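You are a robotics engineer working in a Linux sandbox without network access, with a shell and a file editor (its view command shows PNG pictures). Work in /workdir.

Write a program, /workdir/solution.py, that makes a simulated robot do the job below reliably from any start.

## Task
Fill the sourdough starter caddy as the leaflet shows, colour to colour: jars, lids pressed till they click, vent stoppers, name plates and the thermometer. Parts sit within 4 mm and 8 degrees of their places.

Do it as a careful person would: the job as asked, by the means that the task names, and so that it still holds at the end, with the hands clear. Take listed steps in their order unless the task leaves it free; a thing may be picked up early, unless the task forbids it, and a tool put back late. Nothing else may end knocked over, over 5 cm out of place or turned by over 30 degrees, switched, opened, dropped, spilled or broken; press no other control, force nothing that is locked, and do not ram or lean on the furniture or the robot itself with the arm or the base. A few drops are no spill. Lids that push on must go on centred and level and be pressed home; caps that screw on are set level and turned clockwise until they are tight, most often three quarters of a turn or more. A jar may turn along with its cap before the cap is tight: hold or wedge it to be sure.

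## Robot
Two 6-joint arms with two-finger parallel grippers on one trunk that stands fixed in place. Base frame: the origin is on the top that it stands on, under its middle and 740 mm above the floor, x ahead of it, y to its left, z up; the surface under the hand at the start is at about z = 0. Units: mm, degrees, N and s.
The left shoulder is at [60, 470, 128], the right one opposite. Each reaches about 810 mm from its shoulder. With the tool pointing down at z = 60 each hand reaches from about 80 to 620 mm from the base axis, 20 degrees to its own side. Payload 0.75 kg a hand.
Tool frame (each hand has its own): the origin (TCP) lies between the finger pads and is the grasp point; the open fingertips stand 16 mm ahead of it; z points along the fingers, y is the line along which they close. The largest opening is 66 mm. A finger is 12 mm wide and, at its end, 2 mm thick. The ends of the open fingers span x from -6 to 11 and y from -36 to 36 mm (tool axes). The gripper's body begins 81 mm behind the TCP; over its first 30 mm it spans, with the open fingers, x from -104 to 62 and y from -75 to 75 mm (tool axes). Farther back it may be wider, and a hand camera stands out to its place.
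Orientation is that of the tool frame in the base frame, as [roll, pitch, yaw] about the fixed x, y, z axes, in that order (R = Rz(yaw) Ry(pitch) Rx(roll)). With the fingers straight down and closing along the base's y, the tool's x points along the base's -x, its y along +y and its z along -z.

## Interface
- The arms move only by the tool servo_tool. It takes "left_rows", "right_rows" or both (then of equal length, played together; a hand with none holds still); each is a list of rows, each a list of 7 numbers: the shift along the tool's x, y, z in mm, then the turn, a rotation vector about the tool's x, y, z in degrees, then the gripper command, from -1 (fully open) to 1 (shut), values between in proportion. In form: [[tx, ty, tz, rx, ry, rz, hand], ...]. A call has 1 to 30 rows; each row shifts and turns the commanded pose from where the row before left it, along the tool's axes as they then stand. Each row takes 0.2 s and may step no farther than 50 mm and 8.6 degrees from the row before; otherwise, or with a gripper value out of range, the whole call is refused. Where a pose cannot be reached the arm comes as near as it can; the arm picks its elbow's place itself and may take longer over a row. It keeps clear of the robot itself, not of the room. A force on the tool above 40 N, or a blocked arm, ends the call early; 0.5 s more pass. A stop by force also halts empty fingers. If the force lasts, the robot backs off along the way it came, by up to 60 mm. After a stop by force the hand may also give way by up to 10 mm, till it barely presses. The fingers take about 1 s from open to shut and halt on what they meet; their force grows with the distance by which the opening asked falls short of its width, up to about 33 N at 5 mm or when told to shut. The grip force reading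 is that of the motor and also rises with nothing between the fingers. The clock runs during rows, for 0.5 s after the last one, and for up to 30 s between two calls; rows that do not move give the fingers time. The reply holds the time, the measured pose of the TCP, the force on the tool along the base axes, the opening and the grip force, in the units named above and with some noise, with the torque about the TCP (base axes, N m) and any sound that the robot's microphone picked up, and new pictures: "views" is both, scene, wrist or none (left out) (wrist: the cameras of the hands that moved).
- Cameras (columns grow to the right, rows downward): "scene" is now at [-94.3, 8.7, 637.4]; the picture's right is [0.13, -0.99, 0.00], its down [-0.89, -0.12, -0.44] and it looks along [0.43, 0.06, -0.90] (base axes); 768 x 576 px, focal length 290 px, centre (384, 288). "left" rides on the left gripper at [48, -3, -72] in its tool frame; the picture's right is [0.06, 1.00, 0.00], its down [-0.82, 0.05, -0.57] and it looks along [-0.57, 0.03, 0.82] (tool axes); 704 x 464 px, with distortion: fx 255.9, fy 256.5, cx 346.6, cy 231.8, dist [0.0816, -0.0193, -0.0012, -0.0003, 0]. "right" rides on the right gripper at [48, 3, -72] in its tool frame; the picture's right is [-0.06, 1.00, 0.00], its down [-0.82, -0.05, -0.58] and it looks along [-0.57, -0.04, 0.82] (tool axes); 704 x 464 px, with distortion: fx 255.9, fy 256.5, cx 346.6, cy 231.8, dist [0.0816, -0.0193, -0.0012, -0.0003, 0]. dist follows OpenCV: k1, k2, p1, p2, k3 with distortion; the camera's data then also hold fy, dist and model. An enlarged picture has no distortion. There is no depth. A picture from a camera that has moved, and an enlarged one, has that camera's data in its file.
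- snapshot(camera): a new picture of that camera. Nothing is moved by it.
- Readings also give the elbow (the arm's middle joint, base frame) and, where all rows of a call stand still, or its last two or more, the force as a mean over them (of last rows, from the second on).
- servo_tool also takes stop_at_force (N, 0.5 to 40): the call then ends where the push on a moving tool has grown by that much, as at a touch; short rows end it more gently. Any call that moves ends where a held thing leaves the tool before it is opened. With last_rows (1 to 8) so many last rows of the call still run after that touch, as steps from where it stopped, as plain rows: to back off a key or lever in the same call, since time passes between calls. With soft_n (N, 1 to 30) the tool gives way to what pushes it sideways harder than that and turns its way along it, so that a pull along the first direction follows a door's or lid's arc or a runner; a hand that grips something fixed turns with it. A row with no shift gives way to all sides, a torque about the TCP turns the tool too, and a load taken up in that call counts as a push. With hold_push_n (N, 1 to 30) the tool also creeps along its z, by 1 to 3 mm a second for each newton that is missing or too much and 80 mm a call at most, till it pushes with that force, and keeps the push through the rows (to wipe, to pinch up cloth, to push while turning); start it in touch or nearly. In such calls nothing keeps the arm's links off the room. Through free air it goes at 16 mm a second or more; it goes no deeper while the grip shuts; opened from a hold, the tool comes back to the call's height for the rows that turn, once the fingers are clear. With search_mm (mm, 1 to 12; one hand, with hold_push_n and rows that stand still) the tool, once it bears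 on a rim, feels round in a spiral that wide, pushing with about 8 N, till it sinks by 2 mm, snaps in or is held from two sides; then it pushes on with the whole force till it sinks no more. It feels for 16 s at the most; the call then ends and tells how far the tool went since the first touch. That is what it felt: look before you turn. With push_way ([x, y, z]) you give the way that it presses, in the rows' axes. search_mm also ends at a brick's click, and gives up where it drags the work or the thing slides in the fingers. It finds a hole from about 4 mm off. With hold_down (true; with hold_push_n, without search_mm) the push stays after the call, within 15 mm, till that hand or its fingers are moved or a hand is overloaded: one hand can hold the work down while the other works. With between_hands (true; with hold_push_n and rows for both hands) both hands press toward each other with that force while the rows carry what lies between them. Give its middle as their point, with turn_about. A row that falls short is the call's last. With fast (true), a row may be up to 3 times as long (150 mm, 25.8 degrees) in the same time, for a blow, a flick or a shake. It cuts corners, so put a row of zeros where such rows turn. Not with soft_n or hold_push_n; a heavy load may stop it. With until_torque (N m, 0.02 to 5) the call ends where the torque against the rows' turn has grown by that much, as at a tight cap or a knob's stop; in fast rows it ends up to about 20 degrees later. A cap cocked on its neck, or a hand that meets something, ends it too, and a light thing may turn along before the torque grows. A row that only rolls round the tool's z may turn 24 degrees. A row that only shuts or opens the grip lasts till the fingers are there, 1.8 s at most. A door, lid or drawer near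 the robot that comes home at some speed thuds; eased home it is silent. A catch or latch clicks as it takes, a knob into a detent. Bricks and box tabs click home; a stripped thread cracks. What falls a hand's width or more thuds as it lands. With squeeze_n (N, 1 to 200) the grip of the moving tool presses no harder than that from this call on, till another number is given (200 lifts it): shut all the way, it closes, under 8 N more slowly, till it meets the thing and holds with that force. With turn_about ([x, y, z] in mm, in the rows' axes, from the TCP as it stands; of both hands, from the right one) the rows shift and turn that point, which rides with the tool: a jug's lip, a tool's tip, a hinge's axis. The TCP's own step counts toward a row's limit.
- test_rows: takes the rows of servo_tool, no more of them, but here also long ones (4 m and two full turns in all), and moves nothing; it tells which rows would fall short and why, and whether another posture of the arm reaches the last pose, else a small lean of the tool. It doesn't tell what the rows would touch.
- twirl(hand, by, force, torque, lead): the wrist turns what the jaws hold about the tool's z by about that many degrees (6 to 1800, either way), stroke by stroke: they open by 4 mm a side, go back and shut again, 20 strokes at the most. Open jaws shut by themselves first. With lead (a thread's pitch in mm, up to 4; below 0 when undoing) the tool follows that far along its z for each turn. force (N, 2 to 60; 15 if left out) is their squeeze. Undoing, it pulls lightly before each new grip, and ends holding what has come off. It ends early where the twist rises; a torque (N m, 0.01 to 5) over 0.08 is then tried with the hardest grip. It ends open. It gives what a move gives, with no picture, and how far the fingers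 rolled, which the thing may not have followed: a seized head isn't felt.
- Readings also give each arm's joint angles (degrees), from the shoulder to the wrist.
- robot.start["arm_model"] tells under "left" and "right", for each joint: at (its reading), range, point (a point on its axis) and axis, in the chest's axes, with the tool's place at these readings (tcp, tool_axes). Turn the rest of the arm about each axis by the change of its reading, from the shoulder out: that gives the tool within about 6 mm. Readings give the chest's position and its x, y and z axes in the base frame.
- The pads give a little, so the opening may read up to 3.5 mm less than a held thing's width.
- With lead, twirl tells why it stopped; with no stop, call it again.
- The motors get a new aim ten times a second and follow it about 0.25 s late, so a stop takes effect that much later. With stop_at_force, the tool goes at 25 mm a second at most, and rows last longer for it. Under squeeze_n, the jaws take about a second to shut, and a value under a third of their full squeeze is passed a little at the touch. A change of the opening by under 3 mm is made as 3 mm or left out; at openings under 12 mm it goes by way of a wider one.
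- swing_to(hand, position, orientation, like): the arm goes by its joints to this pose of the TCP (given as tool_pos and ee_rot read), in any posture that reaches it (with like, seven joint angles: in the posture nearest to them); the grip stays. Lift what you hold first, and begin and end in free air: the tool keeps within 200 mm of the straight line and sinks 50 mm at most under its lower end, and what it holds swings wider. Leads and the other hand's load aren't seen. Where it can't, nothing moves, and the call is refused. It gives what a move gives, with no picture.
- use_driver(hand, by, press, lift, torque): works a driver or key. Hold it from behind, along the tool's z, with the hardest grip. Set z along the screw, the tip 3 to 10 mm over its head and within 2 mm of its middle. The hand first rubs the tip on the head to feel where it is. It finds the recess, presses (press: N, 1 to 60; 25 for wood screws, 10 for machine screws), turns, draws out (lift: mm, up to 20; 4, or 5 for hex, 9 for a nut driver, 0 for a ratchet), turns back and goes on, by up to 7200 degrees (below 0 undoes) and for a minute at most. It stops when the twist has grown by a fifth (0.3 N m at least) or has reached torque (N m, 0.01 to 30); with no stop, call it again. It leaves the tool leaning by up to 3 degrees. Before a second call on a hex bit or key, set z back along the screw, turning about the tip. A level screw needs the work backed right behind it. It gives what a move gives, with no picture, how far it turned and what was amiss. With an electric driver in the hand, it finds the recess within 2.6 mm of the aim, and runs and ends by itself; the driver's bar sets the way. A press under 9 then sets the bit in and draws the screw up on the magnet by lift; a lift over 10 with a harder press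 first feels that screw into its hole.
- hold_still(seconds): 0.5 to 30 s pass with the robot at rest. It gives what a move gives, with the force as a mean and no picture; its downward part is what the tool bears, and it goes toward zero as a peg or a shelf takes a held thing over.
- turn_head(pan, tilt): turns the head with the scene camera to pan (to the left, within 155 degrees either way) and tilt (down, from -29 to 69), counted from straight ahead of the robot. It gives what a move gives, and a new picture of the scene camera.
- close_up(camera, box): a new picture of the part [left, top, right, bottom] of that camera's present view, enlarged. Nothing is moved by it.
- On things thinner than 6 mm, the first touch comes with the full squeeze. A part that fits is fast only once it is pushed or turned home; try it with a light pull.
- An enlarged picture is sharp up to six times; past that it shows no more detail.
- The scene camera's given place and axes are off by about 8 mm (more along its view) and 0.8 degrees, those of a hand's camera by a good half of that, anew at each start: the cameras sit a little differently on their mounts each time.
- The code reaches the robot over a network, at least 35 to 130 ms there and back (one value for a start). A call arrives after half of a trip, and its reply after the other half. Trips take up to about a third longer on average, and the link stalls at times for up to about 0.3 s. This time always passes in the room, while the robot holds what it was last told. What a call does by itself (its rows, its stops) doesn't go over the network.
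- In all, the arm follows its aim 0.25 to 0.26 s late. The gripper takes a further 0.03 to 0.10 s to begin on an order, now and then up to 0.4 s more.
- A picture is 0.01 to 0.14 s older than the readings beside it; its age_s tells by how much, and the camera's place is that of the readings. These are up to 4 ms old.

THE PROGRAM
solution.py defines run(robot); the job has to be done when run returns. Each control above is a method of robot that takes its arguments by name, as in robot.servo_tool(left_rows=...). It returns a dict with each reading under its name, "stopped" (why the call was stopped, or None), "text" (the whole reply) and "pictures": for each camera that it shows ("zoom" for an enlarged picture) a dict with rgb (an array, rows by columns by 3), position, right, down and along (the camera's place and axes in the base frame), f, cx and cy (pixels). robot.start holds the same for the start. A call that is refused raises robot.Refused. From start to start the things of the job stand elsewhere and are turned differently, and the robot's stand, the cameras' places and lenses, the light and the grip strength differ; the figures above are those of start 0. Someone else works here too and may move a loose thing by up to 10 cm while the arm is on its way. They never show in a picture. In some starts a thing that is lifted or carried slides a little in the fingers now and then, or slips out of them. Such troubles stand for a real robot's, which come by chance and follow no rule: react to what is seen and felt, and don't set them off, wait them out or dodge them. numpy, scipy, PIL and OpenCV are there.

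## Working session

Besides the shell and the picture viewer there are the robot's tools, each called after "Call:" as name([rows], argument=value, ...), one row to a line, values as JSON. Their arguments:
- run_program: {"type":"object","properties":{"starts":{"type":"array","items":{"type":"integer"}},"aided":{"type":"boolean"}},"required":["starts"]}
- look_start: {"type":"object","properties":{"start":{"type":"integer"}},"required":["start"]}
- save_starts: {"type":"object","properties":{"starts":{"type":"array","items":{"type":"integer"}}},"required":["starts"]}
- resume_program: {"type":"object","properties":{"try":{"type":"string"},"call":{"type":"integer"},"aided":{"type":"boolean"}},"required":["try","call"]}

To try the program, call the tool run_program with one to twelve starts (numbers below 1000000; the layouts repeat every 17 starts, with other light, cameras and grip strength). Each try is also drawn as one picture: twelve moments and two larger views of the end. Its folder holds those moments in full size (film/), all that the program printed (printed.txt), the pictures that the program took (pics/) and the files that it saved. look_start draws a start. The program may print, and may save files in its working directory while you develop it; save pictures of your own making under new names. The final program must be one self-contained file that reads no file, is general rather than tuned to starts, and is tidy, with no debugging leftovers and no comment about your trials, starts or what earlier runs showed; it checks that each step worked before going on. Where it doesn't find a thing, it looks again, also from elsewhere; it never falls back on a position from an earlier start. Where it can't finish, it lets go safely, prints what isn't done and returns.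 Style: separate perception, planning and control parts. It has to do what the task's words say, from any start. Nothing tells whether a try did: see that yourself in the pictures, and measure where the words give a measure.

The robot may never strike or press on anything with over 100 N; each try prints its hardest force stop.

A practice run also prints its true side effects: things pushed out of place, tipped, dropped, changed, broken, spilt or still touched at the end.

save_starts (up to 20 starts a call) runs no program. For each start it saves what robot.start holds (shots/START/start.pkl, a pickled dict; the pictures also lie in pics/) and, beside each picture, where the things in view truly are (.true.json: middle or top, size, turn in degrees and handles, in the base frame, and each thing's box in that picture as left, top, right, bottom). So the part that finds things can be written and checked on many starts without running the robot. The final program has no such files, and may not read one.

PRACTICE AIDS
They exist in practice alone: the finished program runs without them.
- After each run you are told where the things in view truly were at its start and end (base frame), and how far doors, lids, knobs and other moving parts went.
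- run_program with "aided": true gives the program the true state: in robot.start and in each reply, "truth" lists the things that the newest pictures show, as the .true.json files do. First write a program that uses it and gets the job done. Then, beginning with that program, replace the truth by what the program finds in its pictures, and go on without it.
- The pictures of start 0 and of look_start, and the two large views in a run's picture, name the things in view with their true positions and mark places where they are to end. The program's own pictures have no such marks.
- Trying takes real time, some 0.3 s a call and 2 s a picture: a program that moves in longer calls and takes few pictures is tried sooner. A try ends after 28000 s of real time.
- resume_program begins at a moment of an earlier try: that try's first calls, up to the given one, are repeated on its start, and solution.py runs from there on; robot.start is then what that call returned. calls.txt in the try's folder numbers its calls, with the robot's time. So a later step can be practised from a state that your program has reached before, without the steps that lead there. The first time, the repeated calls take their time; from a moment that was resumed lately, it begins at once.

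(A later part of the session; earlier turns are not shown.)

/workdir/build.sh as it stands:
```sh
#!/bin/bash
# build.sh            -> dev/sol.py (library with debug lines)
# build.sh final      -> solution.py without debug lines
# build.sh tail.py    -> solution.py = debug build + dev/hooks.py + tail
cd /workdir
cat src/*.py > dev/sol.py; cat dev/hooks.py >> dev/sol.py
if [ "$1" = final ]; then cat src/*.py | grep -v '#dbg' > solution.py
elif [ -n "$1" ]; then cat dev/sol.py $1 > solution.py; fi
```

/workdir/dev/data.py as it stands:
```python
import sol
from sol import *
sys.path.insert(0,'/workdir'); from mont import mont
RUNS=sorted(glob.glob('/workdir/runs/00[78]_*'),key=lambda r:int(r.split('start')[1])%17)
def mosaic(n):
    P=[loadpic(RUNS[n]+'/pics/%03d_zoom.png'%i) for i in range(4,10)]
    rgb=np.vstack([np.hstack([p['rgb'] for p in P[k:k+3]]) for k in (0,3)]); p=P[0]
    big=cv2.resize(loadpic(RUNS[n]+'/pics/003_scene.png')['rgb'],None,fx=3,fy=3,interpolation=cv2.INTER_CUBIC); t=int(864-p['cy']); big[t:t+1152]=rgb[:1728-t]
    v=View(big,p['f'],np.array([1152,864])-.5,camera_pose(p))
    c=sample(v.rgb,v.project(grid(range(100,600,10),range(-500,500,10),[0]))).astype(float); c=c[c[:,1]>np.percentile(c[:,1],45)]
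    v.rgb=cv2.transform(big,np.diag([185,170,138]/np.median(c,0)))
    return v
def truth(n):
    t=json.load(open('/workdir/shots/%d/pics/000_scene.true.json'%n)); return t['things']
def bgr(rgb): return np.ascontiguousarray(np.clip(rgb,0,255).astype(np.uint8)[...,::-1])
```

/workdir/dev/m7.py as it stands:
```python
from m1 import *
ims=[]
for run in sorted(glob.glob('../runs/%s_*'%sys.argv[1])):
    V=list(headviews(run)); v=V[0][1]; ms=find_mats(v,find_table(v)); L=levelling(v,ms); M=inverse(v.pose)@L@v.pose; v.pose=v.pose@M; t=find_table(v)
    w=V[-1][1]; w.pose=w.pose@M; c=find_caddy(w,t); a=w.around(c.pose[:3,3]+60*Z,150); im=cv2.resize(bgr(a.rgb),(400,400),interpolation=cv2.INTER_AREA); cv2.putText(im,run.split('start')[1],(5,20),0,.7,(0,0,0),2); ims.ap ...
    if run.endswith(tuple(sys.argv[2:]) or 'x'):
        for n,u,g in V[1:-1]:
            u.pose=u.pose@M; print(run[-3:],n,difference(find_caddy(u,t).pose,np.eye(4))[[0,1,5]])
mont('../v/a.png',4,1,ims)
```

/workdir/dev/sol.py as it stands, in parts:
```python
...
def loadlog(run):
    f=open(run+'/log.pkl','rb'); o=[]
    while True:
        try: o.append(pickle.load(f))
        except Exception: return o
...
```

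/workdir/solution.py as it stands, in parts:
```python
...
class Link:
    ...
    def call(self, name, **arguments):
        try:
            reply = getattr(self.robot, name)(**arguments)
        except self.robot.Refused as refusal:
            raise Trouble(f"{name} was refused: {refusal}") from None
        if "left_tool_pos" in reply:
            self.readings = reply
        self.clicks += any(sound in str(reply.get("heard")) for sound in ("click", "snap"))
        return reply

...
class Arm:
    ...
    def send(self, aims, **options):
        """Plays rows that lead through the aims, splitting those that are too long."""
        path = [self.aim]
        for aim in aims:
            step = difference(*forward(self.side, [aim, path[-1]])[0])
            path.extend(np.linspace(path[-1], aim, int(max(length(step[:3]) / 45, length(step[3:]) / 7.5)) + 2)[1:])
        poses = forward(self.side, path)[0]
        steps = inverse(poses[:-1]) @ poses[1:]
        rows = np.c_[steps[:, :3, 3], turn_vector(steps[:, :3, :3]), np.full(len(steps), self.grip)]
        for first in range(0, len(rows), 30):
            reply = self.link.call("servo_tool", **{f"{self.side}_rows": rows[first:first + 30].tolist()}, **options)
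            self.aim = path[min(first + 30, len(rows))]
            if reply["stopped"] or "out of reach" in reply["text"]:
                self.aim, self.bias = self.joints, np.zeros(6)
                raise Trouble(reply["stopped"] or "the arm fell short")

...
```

View /workdir/v/a.png

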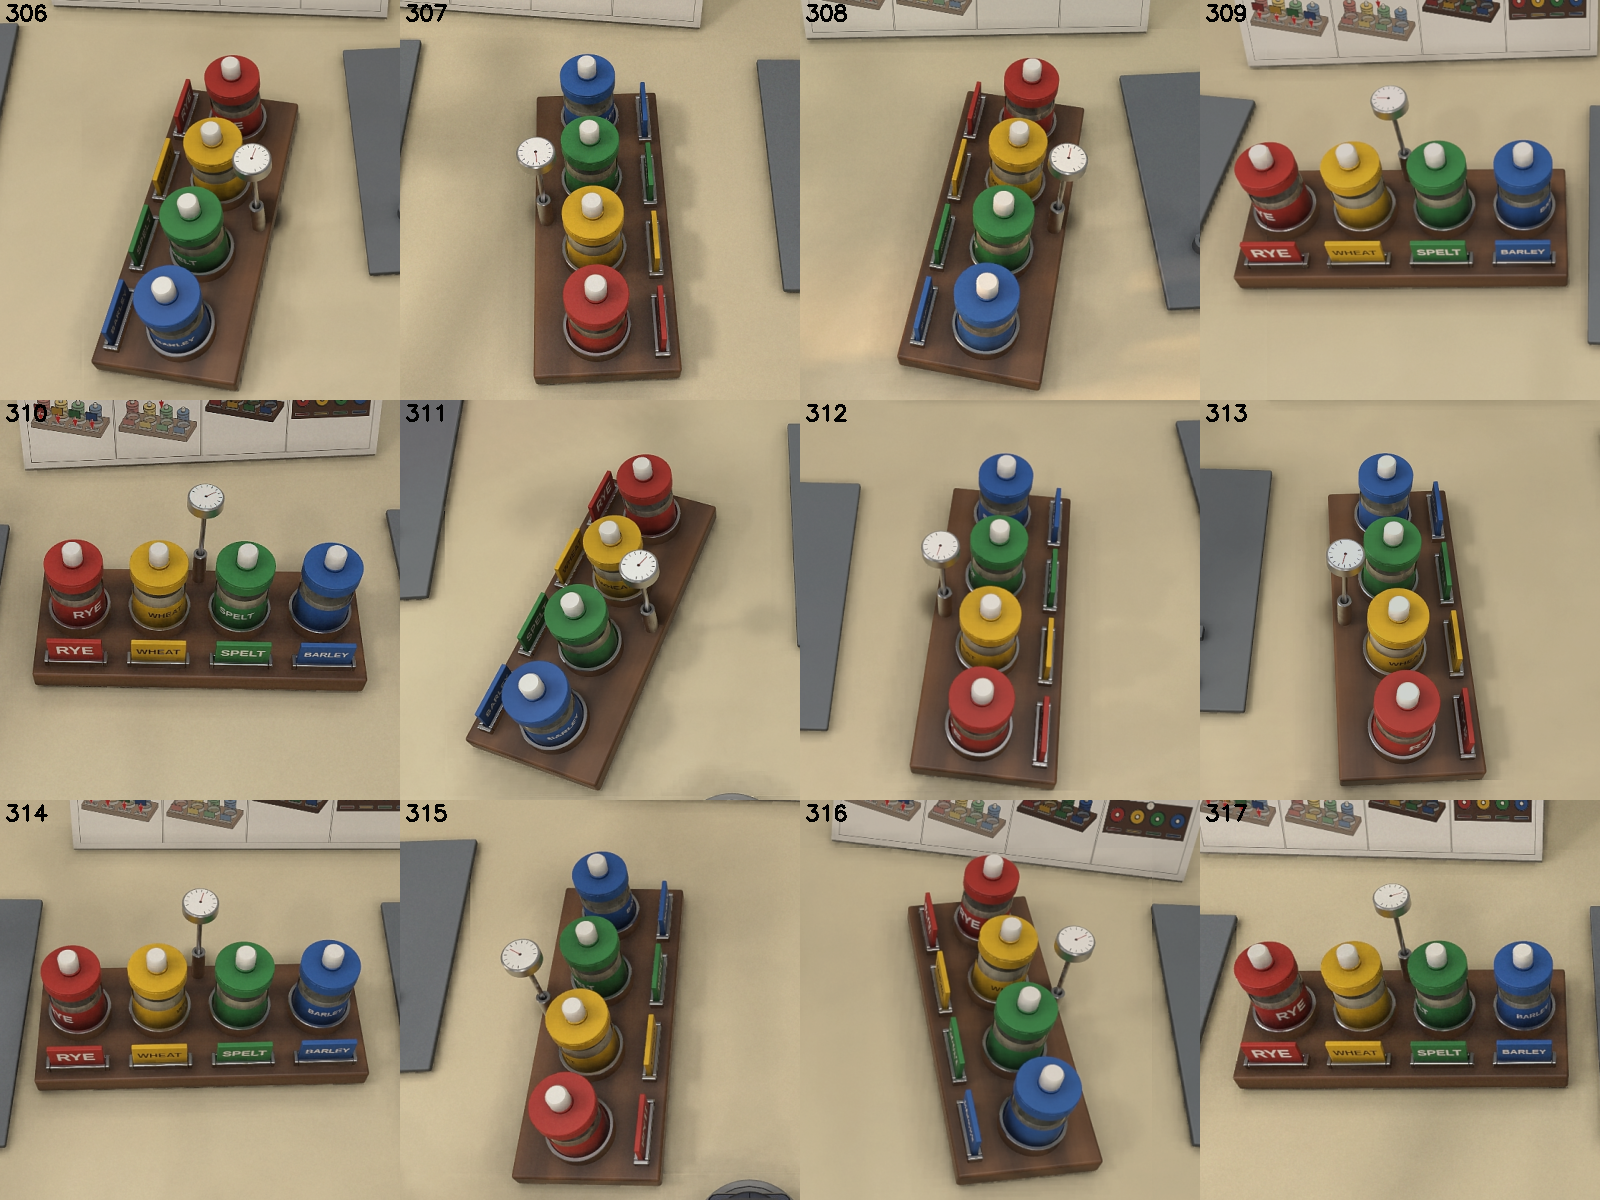

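View /workdir/runs/030_start308/film.png

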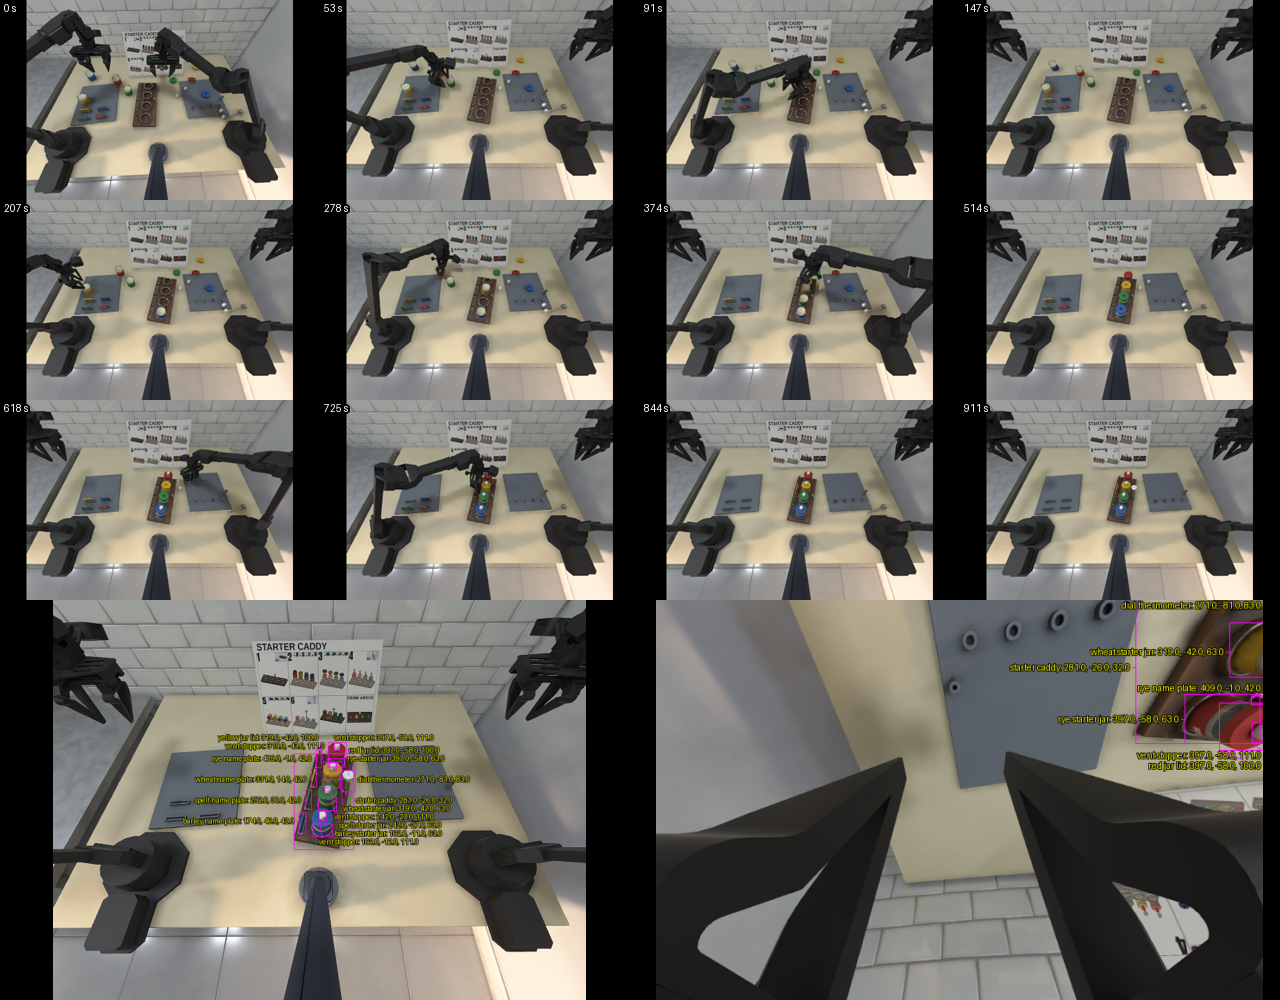

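Call:
run_program(starts=[318,319,320,321,322,4017,12355,56789,77001,250004])

```text
start 318: the program ran to its end; ended at 962 s after 893 calls; force stops 0; side effects: none; picture: runs/031_start318/film.png
truly, at the start (base frame, mm): starter caddy middle [330.0, 126.0, 32.0], turned -84.0 degrees; rye starter jar middle [422.0, 584.0, 49.0], turned -19.0 degrees; vent stopper middle [319.0, -199.0, 23.0], turned 159.0 degrees; rye name plate middle [195.0, 453.0, 28.0], turned -103.0 degrees; wheat starter jar middle [564.0, 454.0, 39.0], turned 122.0 degrees; vent stopper middle [401.0, -199.0, 23.0], turned 164.0 degrees; wheat name plate middle [271.0, 539.0, 28.0], turned -103.0 degrees; spelt starter jar middle [70.0, 195.0, 39.0], turned 116.0 degrees; vent stopper middle [208.0, -251.0, 23.0], turned -9.0 degrees; spelt name plate middle [217.0, 551.0, 28.0], turned -103.0 degrees; barley starter jar middle [246.0, 689.0, 26.0], turned 175.0 degrees; vent stopper middle [139.0, -202.0, 9.0], turned -105.0 degrees; barley name plate middle [249.0, 441.0, 28.0], turned -103.0 degrees; dial thermometer middle [150.0, -82.0, 10.0], turned 31.0 degrees; red jar lid middle [205.0, -394.0, 9.0], turned -13.0 degrees; yellow jar lid middle [480.0, 94.0, 9.0], turned 109.0 degrees
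truly, at the end (base frame, mm): starter caddy middle [330.0, 126.0, 32.0], turned -84.0 degrees; rye starter jar middle [325.0, 246.0, 63.0], turned -24.0 degrees; vent stopper middle [350.0, 9.0, 111.0], turned 176.0 degrees; rye name plate middle [267.0, 240.0, 42.0], turned -84.0 degrees; wheat starter jar middle [334.0, 167.0, 63.0], turned 68.0 degrees; vent stopper middle [343.0, 87.0, 111.0], turned 170.0 degrees; wheat name plate middle [276.0, 160.0, 42.0], turned -84.0 degrees; spelt starter jar middle [343.0, 87.0, 63.0], turned 152.0 degrees; vent stopper middle [326.0, 245.0, 111.0], turned 36.0 degrees; spelt name plate middle [285.0, 80.0, 42.0], turned -84.0 degrees; barley starter jar middle [351.0, 8.0, 63.0], turned 97.0 degrees; vent stopper middle [334.0, 167.0, 111.0], turned 9.0 degrees; barley name plate middle [293.0, 2.0, 42.0], turned -84.0 degrees; dial thermometer middle [385.0, 133.0, 83.0], turned -108.0 degrees; red jar lid middle [325.0, 246.0, 100.0], turned -8.0 degrees; yellow jar lid middle [334.0, 167.0, 100.0], turned 106.0 degrees
While placing the red jar: stopped in row 6 (left hand): the held thing left the tool; the commanded pose is now the measured one
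While placing the red plate: the arm fell short
While placing the red plate: the arm fell short
While placing the red plate: the arm fell short
While placing the red plate: the arm fell short
The caddy is filled.

start 319: the program ran to its end; ended at 861 s after 757 calls; force stops 0; side effects: none; picture: runs/031_start319/film.png
truly, at the start (base frame, mm): starter caddy middle [323.0, -118.0, 32.0], turned -90.0 degrees; rye starter jar middle [430.0, 392.0, 44.0], turned -163.0 degrees; vent stopper middle [221.0, -290.0, 13.0], turned 45.0 degrees; rye name plate middle [209.0, 163.0, 28.0], turned -84.0 degrees; wheat starter jar middle [407.0, 224.0, 49.0], turned -158.0 degrees; vent stopper middle [174.0, -160.0, 13.0], turned 159.0 degrees; wheat name plate middle [253.0, 268.0, 28.0], turned -84.0 degrees; spelt starter jar middle [315.0, 350.0, 49.0], turned -172.0 degrees; vent stopper middle [406.0, -325.0, 23.0], turned -177.0 degrees; spelt name plate middle [198.0, 262.0, 28.0], turned -84.0 degrees; barley starter jar middle [498.0, -36.0, 39.0], turned -134.0 degrees; vent stopper middle [217.0, -371.0, 23.0], turned -175.0 degrees; barley name plate middle [264.0, 169.0, 28.0], turned -84.0 degrees; dial thermometer middle [310.0, -321.0, 15.0], turned -75.0 degrees; red jar lid middle [378.0, -568.0, 19.0], turned 126.0 degrees; yellow jar lid middle [553.0, -328.0, 9.0], turned 124.0 degrees
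truly, at the end (base frame, mm): starter caddy middle [323.0, -118.0, 32.0], turned -90.0 degrees; rye starter jar middle [331.0, 3.0, 63.0], turned 49.0 degrees; vent stopper middle [332.0, -159.0, 111.0], turned 117.0 degrees; rye name plate middle [273.0, 2.0, 42.0], turned -90.0 degrees; wheat starter jar middle [332.0, -78.0, 63.0], turned -8.0 degrees; vent stopper middle [331.0, -239.0, 111.0], turned 133.0 degrees; wheat name plate middle [273.0, -78.0, 42.0], turned -90.0 degrees; spelt starter jar middle [332.0, -159.0, 63.0], turned 20.0 degrees; vent stopper middle [331.0, -79.0, 111.0], turned -147.0 degrees; spelt name plate middle [273.0, -158.0, 42.0], turned -90.0 degrees; barley starter jar middle [331.0, -239.0, 63.0], turned 96.0 degrees; vent stopper middle [332.0, 3.0, 111.0], turned 7.0 degrees; barley name plate middle [273.0, -237.0, 42.0], turned -90.0 degrees; dial thermometer middle [378.0, -119.0, 83.0], turned -138.0 degrees; red jar lid middle [331.0, 3.0, 100.0], turned -163.0 degrees; yellow jar lid middle [332.0, -78.0, 100.0], turned 164.0 degrees
The caddy is filled.

start 320: the program ran to its end; ended at 756 s after 708 calls; force stops 0; side effects: none; picture: runs/031_start320/film.png
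truly, at the start (base frame, mm): starter caddy middle [238.0, 33.0, 32.0], turned -147.0 degrees; rye starter jar middle [121.0, 241.0, 39.0], turned -118.0 degrees; vent stopper middle [178.0, -363.0, 13.0], turned 126.0 degrees; rye name plate middle [239.0, 337.0, 28.0], turned -96.0 degrees; wheat starter jar middle [328.0, 497.0, 49.0], turned 95.0 degrees; vent stopper middle [309.0, -488.0, 13.0], turned -98.0 degrees; wheat name plate middle [304.0, 430.0, 28.0], turned -96.0 degrees; spelt starter jar middle [496.0, 390.0, 49.0], turned 9.0 degrees; vent stopper middle [403.0, -300.0, 23.0], turned -174.0 degrees; spelt name plate middle [250.0, 436.0, 28.0], turned -96.0 degrees; barley starter jar middle [527.0, 50.0, 39.0], turned -6.0 degrees; vent stopper middle [492.0, -240.0, 23.0], turned -49.0 degrees; barley name plate middle [294.0, 331.0, 28.0], turned -96.0 degrees; dial thermometer middle [374.0, -356.0, 20.0], turned 123.0 degrees; red jar lid middle [473.0, -31.0, 9.0], turned -22.0 degrees; yellow jar lid middle [137.0, -199.0, 9.0], turned 137.0 degrees
truly, at the end (base frame, mm): starter caddy middle [238.0, 33.0, 32.0], turned -147.0 degrees; rye starter jar middle [343.0, 93.0, 63.0], turned -57.0 degrees; vent stopper middle [277.0, 48.0, 111.0], turned -41.0 degrees; rye name plate middle [312.0, 140.0, 42.0], turned -147.0 degrees; wheat starter jar middle [276.0, 48.0, 63.0], turned 66.0 degrees; vent stopper middle [343.0, 93.0, 111.0], turned -97.0 degrees; wheat name plate middle [244.0, 97.0, 42.0], turned -147.0 degrees; spelt starter jar middle [209.0, 4.0, 63.0], turned -55.0 degrees; vent stopper middle [209.0, 3.0, 111.0], turned 141.0 degrees; spelt name plate middle [177.0, 53.0, 42.0], turned -147.0 degrees; barley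 starter jar middle [142.0, -39.0, 63.0], turned -104.0 degrees; vent stopper middle [142.0, -40.0, 111.0], turned -2.0 degrees; barley name plate middle [111.0, 9.0, 42.0], turned -147.0 degrees; dial thermometer middle [268.0, -14.0, 83.0], turned -158.0 degrees; red jar lid middle [343.0, 93.0, 100.0], turned -119.0 degrees; yellow jar lid middle [276.0, 48.0, 100.0], turned 137.0 degrees
The caddy is filled.

start 321: the program ran to its end; ended at 900 s after 779 calls; force stops 0; side effects: none; picture: runs/031_start321/film.png
truly, at the start (base frame, mm): starter caddy middle [263.0, -7.0, 32.0], turned -83.0 degrees; rye starter jar middle [338.0, 453.0, 49.0], turned 25.0 degrees; vent stopper middle [494.0, -347.0, 13.0], turned 155.0 degrees; rye name plate middle [240.0, 271.0, 28.0], turned -87.0 degrees; wheat starter jar middle [104.0, 308.0, 39.0], turned 66.0 degrees; vent stopper middle [392.0, -42.0, 13.0], turned -41.0 degrees; wheat name plate middle [289.0, 374.0, 28.0], turned -87.0 degrees; spelt starter jar middle [499.0, 390.0, 49.0], turned 136.0 degrees; vent stopper middle [386.0, -485.0, 13.0], turned 78.0 degrees; spelt name plate middle [234.0, 370.0, 28.0], turned -87.0 degrees; barley starter jar middle [111.0, 170.0, 39.0], turned -21.0 degrees; vent stopper middle [467.0, -278.0, 13.0], turned 49.0 degrees; barley name plate middle [295.0, 274.0, 28.0], turned -87.0 degrees; dial thermometer middle [281.0, -299.0, 20.0], turned 5.0 degrees; red jar lid middle [313.0, -550.0, 9.0], turned -74.0 degrees; yellow jar lid middle [163.0, -295.0, 19.0], turned -63.0 degrees
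truly, at the end (base frame, mm): starter caddy middle [263.0, -7.0, 32.0], turned -83.0 degrees; rye starter jar middle [256.0, 114.0, 63.0], turned -32.0 degrees; vent stopper middle [267.0, 34.0, 111.0], turned -156.0 degrees; rye name plate middle [198.0, 105.0, 42.0], turned -83.0 degrees; wheat starter jar middle [266.0, 34.0, 63.0], turned 86.0 degrees; vent stopper middle [286.0, -124.0, 111.0], turned -105.0 degrees; wheat name plate middle [208.0, 26.0, 42.0], turned -83.0 degrees; spelt starter jar middle [276.0, -46.0, 63.0], turned 84.0 degrees; vent stopper middle [255.0, 114.0, 111.0], turned 115.0 degrees; spelt name plate middle [218.0, -54.0, 42.0], turned -83.0 degrees; barley starter jar middle [286.0, -124.0, 63.0], turned 33.0 degrees; vent stopper middle [275.0, -46.0, 111.0], turned 86.0 degrees; barley name plate middle [229.0, -132.0, 42.0], turned -83.0 degrees; dial thermometer middle [318.0, 0.0, 83.0], turned -132.0 degrees; red jar lid middle [256.0, 114.0, 100.0], turned 143.0 degrees; yellow jar lid middle [266.0, 34.0, 100.0], turned -154.0 degrees
While placing the yellow jar: the yellow jar is not where it was
The caddy is filled.

start 322: the program ran to its end; ended at 832 s after 753 calls; force stops 0; side effects: none; picture: runs/031_start322/film.png
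truly, at the start (base frame, mm): starter caddy middle [326.0, 18.0, 32.0], turned -91.0 degrees; rye starter jar middle [516.0, 267.0, 42.0], turned 149.0 degrees; vent stopper middle [399.0, -336.0, 23.0], turned -33.0 degrees; rye name plate middle [204.0, 384.0, 28.0], turned -101.0 degrees; wheat starter jar middle [497.0, 578.0, 26.0], turned -12.0 degrees; vent stopper middle [252.0, -283.0, 23.0], turned -46.0 degrees; wheat name plate middle [277.0, 472.0, 28.0], turned -101.0 degrees; spelt starter jar middle [455.0, 412.0, 49.0], turned 143.0 degrees; vent stopper middle [438.0, -393.0, 23.0], turned 71.0 degrees; spelt name plate middle [222.0, 482.0, 28.0], turned -101.0 degrees; barley starter jar middle [454.0, 118.0, 39.0], turned -81.0 degrees; vent stopper middle [547.0, -228.0, 23.0], turned -123.0 degrees; barley name plate middle [258.0, 374.0, 28.0], turned -101.0 degrees; dial thermometer middle [224.0, -327.0, 15.0], turned 71.0 degrees; red jar lid middle [474.0, -12.0, 9.0], turned -175.0 degrees; yellow jar lid middle [89.0, -139.0, 9.0], turned 132.0 degrees
truly, at the end (base frame, mm): starter caddy middle [326.0, 18.0, 32.0], turned -91.0 degrees; rye starter jar middle [337.0, 139.0, 63.0], turned -1.0 degrees; vent stopper middle [335.0, 57.0, 111.0], turned -13.0 degrees; rye name plate middle [278.0, 139.0, 42.0], turned -91.0 degrees; wheat starter jar middle [336.0, 58.0, 63.0], turned -64.0 degrees; vent stopper middle [332.0, -101.0, 111.0], turned -37.0 degrees; wheat name plate middle [277.0, 59.0, 42.0], turned -91.0 degrees; spelt starter jar middle [333.0, -23.0, 63.0], turned 82.0 degrees; vent stopper middle [337.0, 139.0, 111.0], turned 4.0 degrees; spelt name plate middle [275.0, -21.0, 42.0], turned -91.0 degrees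; barley starter jar middle [332.0, -102.0, 63.0], turned -40.0 degrees; vent stopper middle [333.0, -22.0, 111.0], turned -95.0 degrees; barley name plate middle [273.0, -102.0, 42.0], turned -91.0 degrees; dial thermometer middle [381.0, 16.0, 83.0], turned -136.0 degrees; red jar lid middle [337.0, 139.0, 100.0], turned 16.0 degrees; yellow jar lid middle [336.0, 58.0, 100.0], turned 172.0 degrees
The caddy is filled.

start 4017: the program ran to its end; ended at 902 s after 817 calls; force stops 0; side effects: none; picture: runs/031_start4017/film.png
truly, at the start (base frame, mm): starter caddy middle [235.0, 135.0, 32.0], turned 162.0 degrees; rye starter jar middle [401.0, 587.0, 49.0], turned -177.0 degrees; vent stopper middle [550.0, -5.0, 13.0], turned 7.0 degrees; rye name plate middle [281.0, 408.0, 28.0], turned -86.0 degrees; wheat starter jar middle [626.0, 510.0, 39.0], turned -36.0 degrees; vent stopper middle [295.0, -222.0, 23.0], turned 35.0 degrees; wheat name plate middle [329.0, 511.0, 28.0], turned -86.0 degrees; spelt starter jar middle [483.0, 264.0, 39.0], turned -155.0 degrees; vent stopper middle [221.0, -362.0, 13.0], turned 68.0 degrees; spelt name plate middle [274.0, 507.0, 28.0], turned -86.0 degrees; barley starter jar middle [395.0, 415.0, 49.0], turned 29.0 degrees; vent stopper middle [533.0, -176.0, 13.0], turned -17.0 degrees; barley name plate middle [336.0, 412.0, 28.0], turned -86.0 degrees; dial thermometer middle [250.0, -119.0, 25.0], turned 115.0 degrees; red jar lid middle [567.0, -249.0, 9.0], turned 165.0 degrees; yellow jar lid middle [370.0, -95.0, 19.0], turned -121.0 degrees
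truly, at the end (base frame, mm): starter caddy middle [235.0, 135.0, 32.0], turned 162.0 degrees; rye starter jar middle [347.0, 90.0, 63.0], turned 113.0 degrees; vent stopper middle [347.0, 90.0, 111.0], turned 109.0 degrees; rye name plate middle [365.0, 144.0, 42.0], turned 161.0 degrees; wheat starter jar middle [271.0, 115.0, 63.0], turned 178.0 degrees; vent stopper middle [271.0, 115.0, 111.0], turned 107.0 degrees; wheat name plate middle [289.0, 169.0, 42.0], turned 162.0 degrees; spelt starter jar middle [195.0, 139.0, 63.0], turned 176.0 degrees; vent stopper middle [194.0, 139.0, 111.0], turned 18.0 degrees; spelt name plate middle [213.0, 195.0, 42.0], turned 162.0 degrees; barley starter jar middle [119.0, 164.0, 63.0], turned -40.0 degrees; vent stopper middle [118.0, 164.0, 111.0], turned -14.0 degrees; barley name plate middle [137.0, 219.0, 42.0], turned 162.0 degrees; dial thermometer middle [218.0, 82.0, 83.0], turned -150.0 degrees; red jar lid middle [347.0, 90.0, 100.0], turned 108.0 degrees; yellow jar lid middle [271.0, 115.0, 100.0], turned 108.0 degrees
While placing the yellow jar: the yellow jar is not where it was
The caddy is filled.

start 12355: the program ran to its end; ended at 880 s after 794 calls; force stops 0; side effects: none; picture: runs/031_start12355/film.png
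truly, at the start (base frame, mm): starter caddy middle [323.0, -118.0, 32.0], turned -90.0 degrees; rye starter jar middle [430.0, 392.0, 44.0], turned -163.0 degrees; vent stopper middle [221.0, -290.0, 13.0], turned 45.0 degrees; rye name plate middle [209.0, 163.0, 28.0], turned -84.0 degrees; wheat starter jar middle [407.0, 224.0, 49.0], turned -158.0 degrees; vent stopper middle [174.0, -160.0, 13.0], turned 159.0 degrees; wheat name plate middle [253.0, 268.0, 28.0], turned -84.0 degrees; spelt starter jar middle [315.0, 350.0, 49.0], turned -172.0 degrees; vent stopper middle [406.0, -325.0, 23.0], turned -177.0 degrees; spelt name plate middle [198.0, 262.0, 28.0], turned -84.0 degrees; barley starter jar middle [498.0, -36.0, 39.0], turned -134.0 degrees; vent stopper middle [217.0, -371.0, 23.0], turned -175.0 degrees; barley name plate middle [264.0, 169.0, 28.0], turned -84.0 degrees; dial thermometer middle [310.0, -321.0, 15.0], turned -75.0 degrees; red jar lid middle [378.0, -568.0, 19.0], turned 126.0 degrees; yellow jar lid middle [553.0, -328.0, 9.0], turned 124.0 degrees
truly, at the end (base frame, mm): starter caddy middle [323.0, -118.0, 32.0], turned -90.0 degrees; rye starter jar middle [330.0, 1.0, 63.0], turned 46.0 degrees; vent stopper middle [332.0, -159.0, 111.0], turned 96.0 degrees; rye name plate middle [273.0, 2.0, 42.0], turned -90.0 degrees; wheat starter jar middle [332.0, -78.0, 63.0], turned -8.0 degrees; vent stopper middle [332.0, -238.0, 111.0], turned 134.0 degrees; wheat name plate middle [273.0, -77.0, 42.0], turned -90.0 degrees; spelt starter jar middle [332.0, -158.0, 63.0], turned 21.0 degrees; vent stopper middle [332.0, -78.0, 111.0], turned -146.0 degrees; spelt name plate middle [273.0, -159.0, 42.0], turned -90.0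 degrees; barley starter jar middle [332.0, -238.0, 63.0], turned -15.0 degrees; vent stopper middle [331.0, 2.0, 111.0], turned 65.0 degrees; barley name plate middle [273.0, -238.0, 42.0], turned -90.0 degrees; dial thermometer middle [378.0, -119.0, 83.0], turned -141.0 degrees; red jar lid middle [330.0, 1.0, 100.0], turned -153.0 degrees; yellow jar lid middle [332.0, -78.0, 100.0], turned 167.0 degrees
The caddy is filled.

start 56789: the program ran to its end; ended at 953 s after 812 calls; force stops 0; side effects: none; picture: runs/031_start56789/film.png
truly, at the start (base frame, mm): starter caddy middle [218.0, 143.0, 32.0], turned -1.0 degrees; rye starter jar middle [428.0, 613.0, 44.0], turned -49.0 degrees; vent stopper middle [107.0, -75.0, 13.0], turned 150.0 degrees; rye name plate middle [189.0, 398.0, 28.0], turned -88.0 degrees; wheat starter jar middle [383.0, 490.0, 49.0], turned -106.0 degrees; vent stopper middle [264.0, -29.0, 13.0], turned -138.0 degrees; wheat name plate middle [240.0, 500.0, 28.0], turned -88.0 degrees; spelt starter jar middle [366.0, 359.0, 49.0], turned -116.0 degrees; vent stopper middle [487.0, -325.0, 13.0], turned -9.0 degrees; spelt name plate middle [185.0, 498.0, 28.0], turned -88.0 degrees; barley starter jar middle [92.0, 291.0, 39.0], turned -13.0 degrees; vent stopper middle [258.0, -256.0, 23.0], turned 42.0 degrees; barley name plate middle [244.0, 400.0, 28.0], turned -88.0 degrees; dial thermometer middle [256.0, -410.0, 10.0], turned -80.0 degrees; red jar lid middle [110.0, -321.0, 9.0], turned 178.0 degrees; yellow jar lid middle [89.0, -176.0, 9.0], turned -142.0 degrees
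truly, at the end (base frame, mm): starter caddy middle [218.0, 143.0, 32.0], turned -1.0 degrees; rye starter jar middle [99.0, 154.0, 63.0], turned 128.0 degrees; vent stopper middle [338.0, 148.0, 111.0], turned 83.0 degrees; rye name plate middle [97.0, 96.0, 42.0], turned -1.0 degrees; wheat starter jar middle [179.0, 152.0, 63.0], turned -149.0 degrees; vent stopper middle [258.0, 151.0, 111.0], turned -127.0 degrees; wheat name plate middle [177.0, 93.0, 42.0], turned -1.0 degrees; spelt starter jar middle [258.0, 151.0, 63.0], turned -131.0 degrees; vent stopper middle [99.0, 154.0, 111.0], turned 29.0 degrees; spelt name plate middle [257.0, 92.0, 42.0], turned -1.0 degrees; barley starter jar middle [338.0, 148.0, 63.0], turned 6.0 degrees; vent stopper middle [179.0, 152.0, 111.0], turned 122.0 degrees; barley name plate middle [337.0, 90.0, 42.0], turned -1.0 degrees; dial thermometer middle [219.0, 198.0, 83.0], turned -42.0 degrees; red jar lid middle [99.0, 154.0, 100.0], turned 7.0 degrees; yellow jar lid middle [179.0, 152.0, 100.0], turned 66.0 degrees
The caddy is filled.

start 77001: the program ran to its end; ended at 781 s after 714 calls; force stops 0; side effects: none; picture: runs/031_start77001/film.png
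truly, at the start (base frame, mm): starter caddy middle [287.0, -6.0, 32.0], turned -88.0 degrees; rye starter jar middle [492.0, 257.0, 39.0], turned -86.0 degrees; vent stopper middle [180.0, -57.0, 13.0], turned -122.0 degrees; rye name plate middle [180.0, 255.0, 28.0], turned -90.0 degrees; wheat starter jar middle [414.0, 88.0, 39.0], turned 0.0 degrees; vent stopper middle [475.0, -253.0, 13.0], turned -126.0 degrees; wheat name plate middle [235.0, 355.0, 28.0], turned -90.0 degrees; spelt starter jar middle [1.0, 224.0, 39.0], turned 52.0 degrees; vent stopper middle [470.0, -216.0, 13.0], turned 7.0 degrees; spelt name plate middle [180.0, 355.0, 28.0], turned -90.0 degrees; barley starter jar middle [432.0, 494.0, 26.0], turned -179.0 degrees; vent stopper middle [283.0, -524.0, 13.0], turned 40.0 degrees; barley name plate middle [235.0, 255.0, 28.0], turned -90.0 degrees; dial thermometer middle [466.0, -336.0, 15.0], turned 15.0 degrees; red jar lid middle [360.0, -486.0, 16.0], turned -26.0 degrees; yellow jar lid middle [69.0, -97.0, 9.0], turned -147.0 degrees
truly, at the end (base frame, mm): starter caddy middle [287.0, -6.0, 32.0], turned -88.0 degrees; rye starter jar middle [291.0, 114.0, 63.0], turned -127.0 degrees; vent stopper middle [300.0, -126.0, 111.0], turned -141.0 degrees; rye name plate middle [232.0, 111.0, 42.0], turned -88.0 degrees; wheat starter jar middle [293.0, 35.0, 63.0], turned -9.0 degrees; vent stopper middle [293.0, 35.0, 111.0], turned -129.0 degrees; wheat name plate middle [235.0, 31.0, 42.0], turned -88.0 degrees; spelt starter jar middle [297.0, -46.0, 63.0], turned 69.0 degrees; vent stopper middle [297.0, -46.0, 111.0], turned 40.0 degrees; spelt name plate middle [238.0, -48.0, 42.0], turned -88.0 degrees; barley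 starter jar middle [300.0, -126.0, 63.0], turned -87.0 degrees; vent stopper middle [291.0, 114.0, 111.0], turned -160.0 degrees; barley name plate middle [241.0, -128.0, 42.0], turned -88.0 degrees; dial thermometer middle [342.0, -5.0, 83.0], turned -128.0 degrees; red jar lid middle [291.0, 114.0, 100.0], turned 143.0 degrees; yellow jar lid middle [293.0, 35.0, 100.0], turned 174.0 degrees
The caddy is filled.

start 250004: the program ran to its end; ended at 773 s after 675 calls; force stops 0; side effects: none; picture: runs/031_start250004/film.png
truly, at the start (base frame, mm): starter caddy middle [310.0, 67.0, 32.0], turned 177.0 degrees; rye starter jar middle [486.0, 277.0, 49.0], turned -176.0 degrees; vent stopper middle [404.0, -203.0, 23.0], turned -120.0 degrees; rye name plate middle [212.0, 332.0, 28.0], turned -85.0 degrees; wheat starter jar middle [334.0, 457.0, 49.0], turned -9.0 degrees; vent stopper middle [223.0, -393.0, 23.0], turned 154.0 degrees; wheat name plate middle [258.0, 436.0, 28.0], turned -85.0 degrees; spelt starter jar middle [397.0, 192.0, 39.0], turned 171.0 degrees; vent stopper middle [188.0, -399.0, 13.0], turned 175.0 degrees; spelt name plate middle [203.0, 431.0, 28.0], turned -85.0 degrees; barley starter jar middle [549.0, 484.0, 39.0], turned 145.0 degrees; vent stopper middle [353.0, -141.0, 13.0], turned 59.0 degrees; barley name plate middle [266.0, 336.0, 28.0], turned -85.0 degrees; dial thermometer middle [197.0, -467.0, 10.0], turned 21.0 degrees; red jar lid middle [497.0, -269.0, 18.0], turned -155.0 degrees; yellow jar lid middle [637.0, -335.0, 9.0], turned 3.0 degrees
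truly, at the end (base frame, mm): starter caddy middle [310.0, 67.0, 32.0], turned 177.0 degrees; rye starter jar middle [430.0, 54.0, 63.0], turned 158.0 degrees; vent stopper middle [190.0, 65.0, 111.0], turned -73.0 degrees; rye name plate middle [433.0, 111.0, 42.0], turned 177.0 degrees; wheat starter jar middle [350.0, 58.0, 63.0], turned -62.0 degrees; vent stopper middle [350.0, 58.0, 111.0], turned -66.0 degrees; wheat name plate middle [353.0, 115.0, 42.0], turned 177.0 degrees; spelt starter jar middle [270.0, 62.0, 63.0], turned 179.0 degrees; vent stopper middle [430.0, 54.0, 111.0], turned 66.0 degrees; spelt name plate middle [273.0, 119.0, 42.0], turned 177.0 degrees; barley starter jar middle [190.0, 65.0, 63.0], turned 73.0 degrees; vent stopper middle [270.0, 62.0, 111.0], turned 69.0 degrees; barley name plate middle [193.0, 123.0, 42.0], turned 177.0 degrees; dial thermometer middle [308.0, 12.0, 83.0], turned -122.0 degrees; red jar lid middle [430.0, 54.0, 100.0], turned -74.0 degrees; yellow jar lid middle [350.0, 58.0, 100.0], turned 32.0 degrees
The caddy is filled.
```

```bash
cd /workdir; R=runs/031_start318; head -3 $R/calls.txt | cut -c1-300; grep -n -i -E 'reach|short|stopp' $R/calls.txt | cut -c1-400 | head; ls $R $R/film; cd dev; python3 m7.py 031
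```

```text
1 0.1 s snapshot
2 0.1 s snapshot
3 1.5 s swing_to
runs/031_start318:
calls.txt
film
film.png
pics
printed.txt
solution.py

runs/031_start318/film:
00_0s.png
01_60s.png
02_94s.png
03_149s.png
04_205s.png
05_313s.png
06_432s.png
07_607s.png
08_684s.png
09_789s.png
10_869s.png
11_962s.png
```

View /workdir/v/a.png

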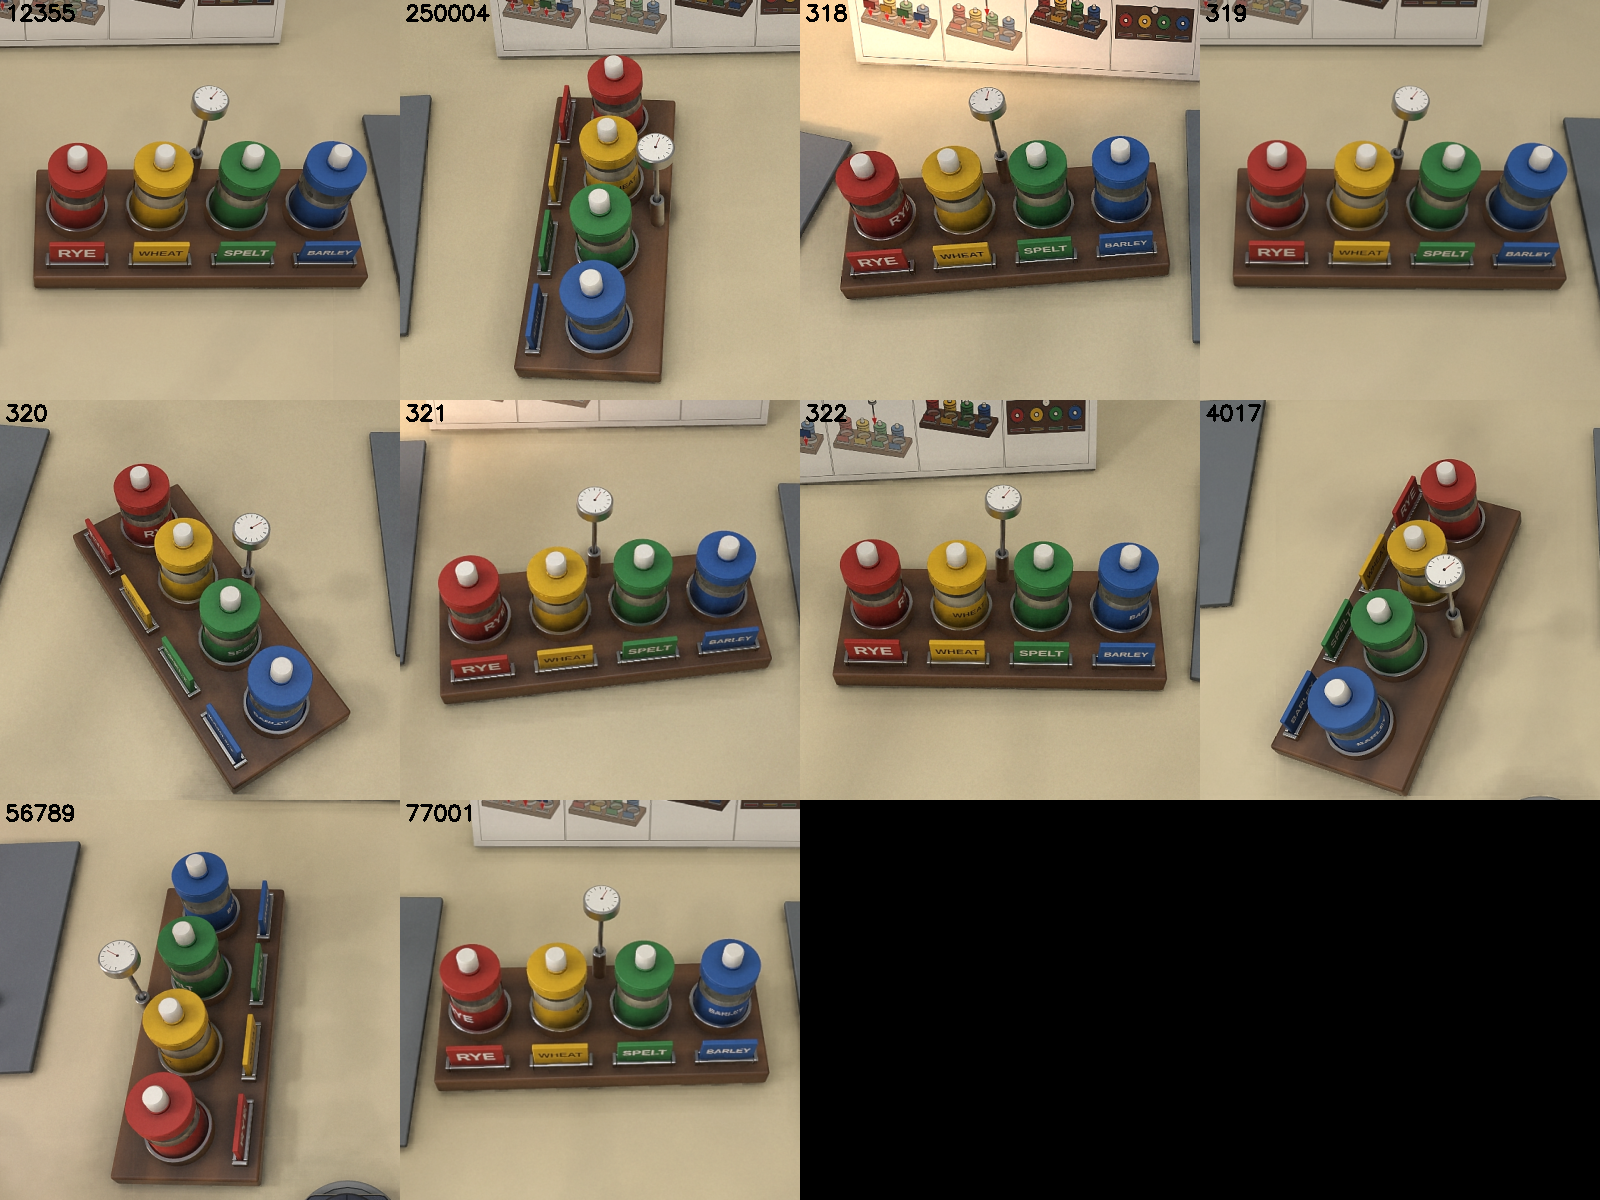

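```bash
cd /workdir; cmp solution.py solution_030.py && echo same; grep -l 'fell short' runs/02*/printed.txt runs/03*/printed.txt | xargs grep -c 'fell short'; ./build.sh dev/none.py
```

```text
same
runs/020_start106/printed.txt:1
runs/020_start114/printed.txt:12
runs/024_start820009/printed.txt:7
runs/024_start820010/printed.txt:1
runs/025_start800100/printed.txt:13
runs/031_start318/printed.txt:4
```

Call:
run_program(starts=[318])

```text
start 318: the program ran to its end; ended at 986 s after 911 calls; force stops 0; side effects: none; picture: runs/032_start318/film.png
truly, at the start (base frame, mm): starter caddy middle [330.0, 126.0, 32.0], turned -84.0 degrees; rye starter jar middle [422.0, 584.0, 49.0], turned -19.0 degrees; vent stopper middle [319.0, -199.0, 23.0], turned 159.0 degrees; rye name plate middle [195.0, 453.0, 28.0], turned -103.0 degrees; wheat starter jar middle [564.0, 454.0, 39.0], turned 122.0 degrees; vent stopper middle [401.0, -199.0, 23.0], turned 164.0 degrees; wheat name plate middle [271.0, 539.0, 28.0], turned -103.0 degrees; spelt starter jar middle [70.0, 195.0, 39.0], turned 116.0 degrees; vent stopper middle [208.0, -251.0, 23.0], turned -9.0 degrees; spelt name plate middle [217.0, 551.0, 28.0], turned -103.0 degrees; barley starter jar middle [246.0, 689.0, 26.0], turned 175.0 degrees; vent stopper middle [139.0, -202.0, 9.0], turned -105.0 degrees; barley name plate middle [249.0, 441.0, 28.0], turned -103.0 degrees; dial thermometer middle [150.0, -82.0, 10.0], turned 31.0 degrees; red jar lid middle [205.0, -394.0, 9.0], turned -13.0 degrees; yellow jar lid middle [480.0, 94.0, 9.0], turned 109.0 degrees
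truly, at the end (base frame, mm): starter caddy middle [330.0, 126.0, 32.0], turned -84.0 degrees; rye starter jar middle [326.0, 245.0, 63.0], turned -87.0 degrees; vent stopper middle [351.0, 8.0, 111.0], turned 174.0 degrees; rye name plate middle [267.0, 239.0, 42.0], turned -84.0 degrees; wheat starter jar middle [334.0, 166.0, 63.0], turned 68.0 degrees; vent stopper middle [343.0, 87.0, 111.0], turned 169.0 degrees; wheat name plate middle [276.0, 160.0, 42.0], turned -84.0 degrees; spelt starter jar middle [343.0, 87.0, 63.0], turned 153.0 degrees; vent stopper middle [325.0, 245.0, 111.0], turned 37.0 degrees; spelt name plate middle [285.0, 81.0, 42.0], turned -84.0 degrees; barley starter jar middle [351.0, 8.0, 63.0], turned 64.0 degrees; vent stopper middle [335.0, 166.0, 111.0], turned 13.0 degrees; barley name plate middle [293.0, 2.0, 42.0], turned -84.0 degrees; dial thermometer middle [385.0, 131.0, 83.0], turned -108.0 degrees; red jar lid middle [326.0, 245.0, 100.0], turned -6.0 degrees; yellow jar lid middle [334.0, 166.0, 100.0], turned 104.0 degrees
While placing the red plate: the arm fell short
While placing the red plate: the arm fell short
While placing the red plate: the arm fell short
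While placing the red plate: the arm fell short
The caddy is filled.
```

```bash
cd /workdir; cp solution_030.py solution.py; R=$(ls -d runs/032_start318); grep -E 'TASK red plate|TROUBLE' $R/log.txt | cut -c1-200; cd dev; python3 - <<'E'
from data import *
L=loadlog('../runs/032_start318')
for i,(n,kw,r) in enumerate(L):
    if 'out of reach' in r.get('text',''):
        t=r['text']; k=t.index('out of reach'); print(i,len(kw.get('left_rows',[])),'|',t[max(0,k-120):k+260].replace('\n',' / '))
        print('   from',L[i-1][2].get('left_tool_pos'),'to',r['left_tool_pos'],r['left_ee_rot'],r['left_joint angles'],r['left_contact_force'])
E
```

```text
670 t756 TASK red plate 0
677 t765 TROUBLE the arm fell short 
690 t772 TASK red plate 0
697 t780 TROUBLE the arm fell short 
710 t787 TASK red plate 0
718 t798 TROUBLE the arm fell short 
731 t804 TASK red plate 0
738 t814 TROUBLE the arm fell short 
751 t820 TASK red plate 0
772 t849 TASK red plate 0
677 6 | r_force: 0.1 / left_joint angles: [10.5, -35.3, 0.0, 156.7, -5.0, 56.6, -2.7] / left_elbow: [-63.0, 493.0, 406.9] / left hand out of reach, approached as far as the arm can: row 4 (row 4: the arm would meet the robot's body; short by 4.0 mm and 0.0 degrees) / right_tool_pos: [300.7, -429.8, 316.9] / right_ee_rot: [-180.0, -0.5, 179.8] / right_contact_force: [0.8, 1.1, 0.5] / right_torque: [0
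   from [199.5, 459.2, 65.0] to [198.7, 459.2, 51.6] [175.6, 1.7, 164.1] [10.5, -35.3, 0.0, 156.7, -5.0, 56.6, -2.7] [-1.3, 0.2, 5.4]
697 1 | r_force: 0.1 / left_joint angles: [10.4, -34.2, 0.0, 157.0, -5.0, 55.2, -3.4] / left_elbow: [-57.0, 491.2, 409.8] / left hand out of reach, approached as far as the arm can: row 1 (row 1: the arm would meet the robot's body; short by 8.0 mm and 3.0 degrees) / right_tool_pos: [300.7, -429.8, 316.9] / right_ee_rot: [-180.0, -0.5, 179.8] / right_contact_force: [-0.5, 0.6, 0.1] / right_torque: [
   from [200.8, 458.7, 48.1] to [200.6, 458.7, 47.9] [175.7, 1.7, 163.5] [10.4, -34.2, 0.0, 157.0, -5.0, 55.2, -3.4] [-1.1, -1.7, 3.9]
718 1 | r_force: 0.0 / left_joint angles: [11.5, -34.8, 0.0, 157.1, -5.2, 55.5, -2.3] / left_elbow: [-60.1, 493.9, 408.0] / left hand out of reach, approached as far as the arm can: row 1 (row 1: the arm would meet the robot's body; short by 10.0 mm and 3.0 degrees) / right_tool_pos: [300.8, -429.8, 316.9] / right_ee_rot: [-180.0, -0.5, 179.8] / right_contact_force: [0.2, -0.6, 0.1] / right_torque: 
   from [200.0, 456.8, 49.3] to [199.8, 456.9, 49.2] [175.5, 2.0, 163.3] [11.5, -34.8, 0.0, 157.1, -5.2, 55.5, -2.3] [-0.9, -1.6, 3.4]
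738 6 | r_force: 0.1 / left_joint angles: [10.8, -35.6, 0.0, 156.8, -4.9, 56.8, -3.3] / left_elbow: [-64.1, 494.1, 406.9] / left hand out of reach, approached as far as the arm can: row 4 (row 4: the arm would meet the robot's body; short by 6.0 mm and 0.0 degrees) / right_tool_pos: [300.8, -429.8, 316.9] / right_ee_rot: [-180.0, -0.5, 179.8] / right_contact_force: [-0.9, 0.1, 0.0] / right_torque: [
   from [199.5, 460.1, 64.8] to [198.0, 458.2, 52.0] [175.7, 1.7, 163.2] [10.8, -35.6, 0.0, 156.8, -4.9, 56.8, -3.3] [-0.8, -0.5, 5.1]
```

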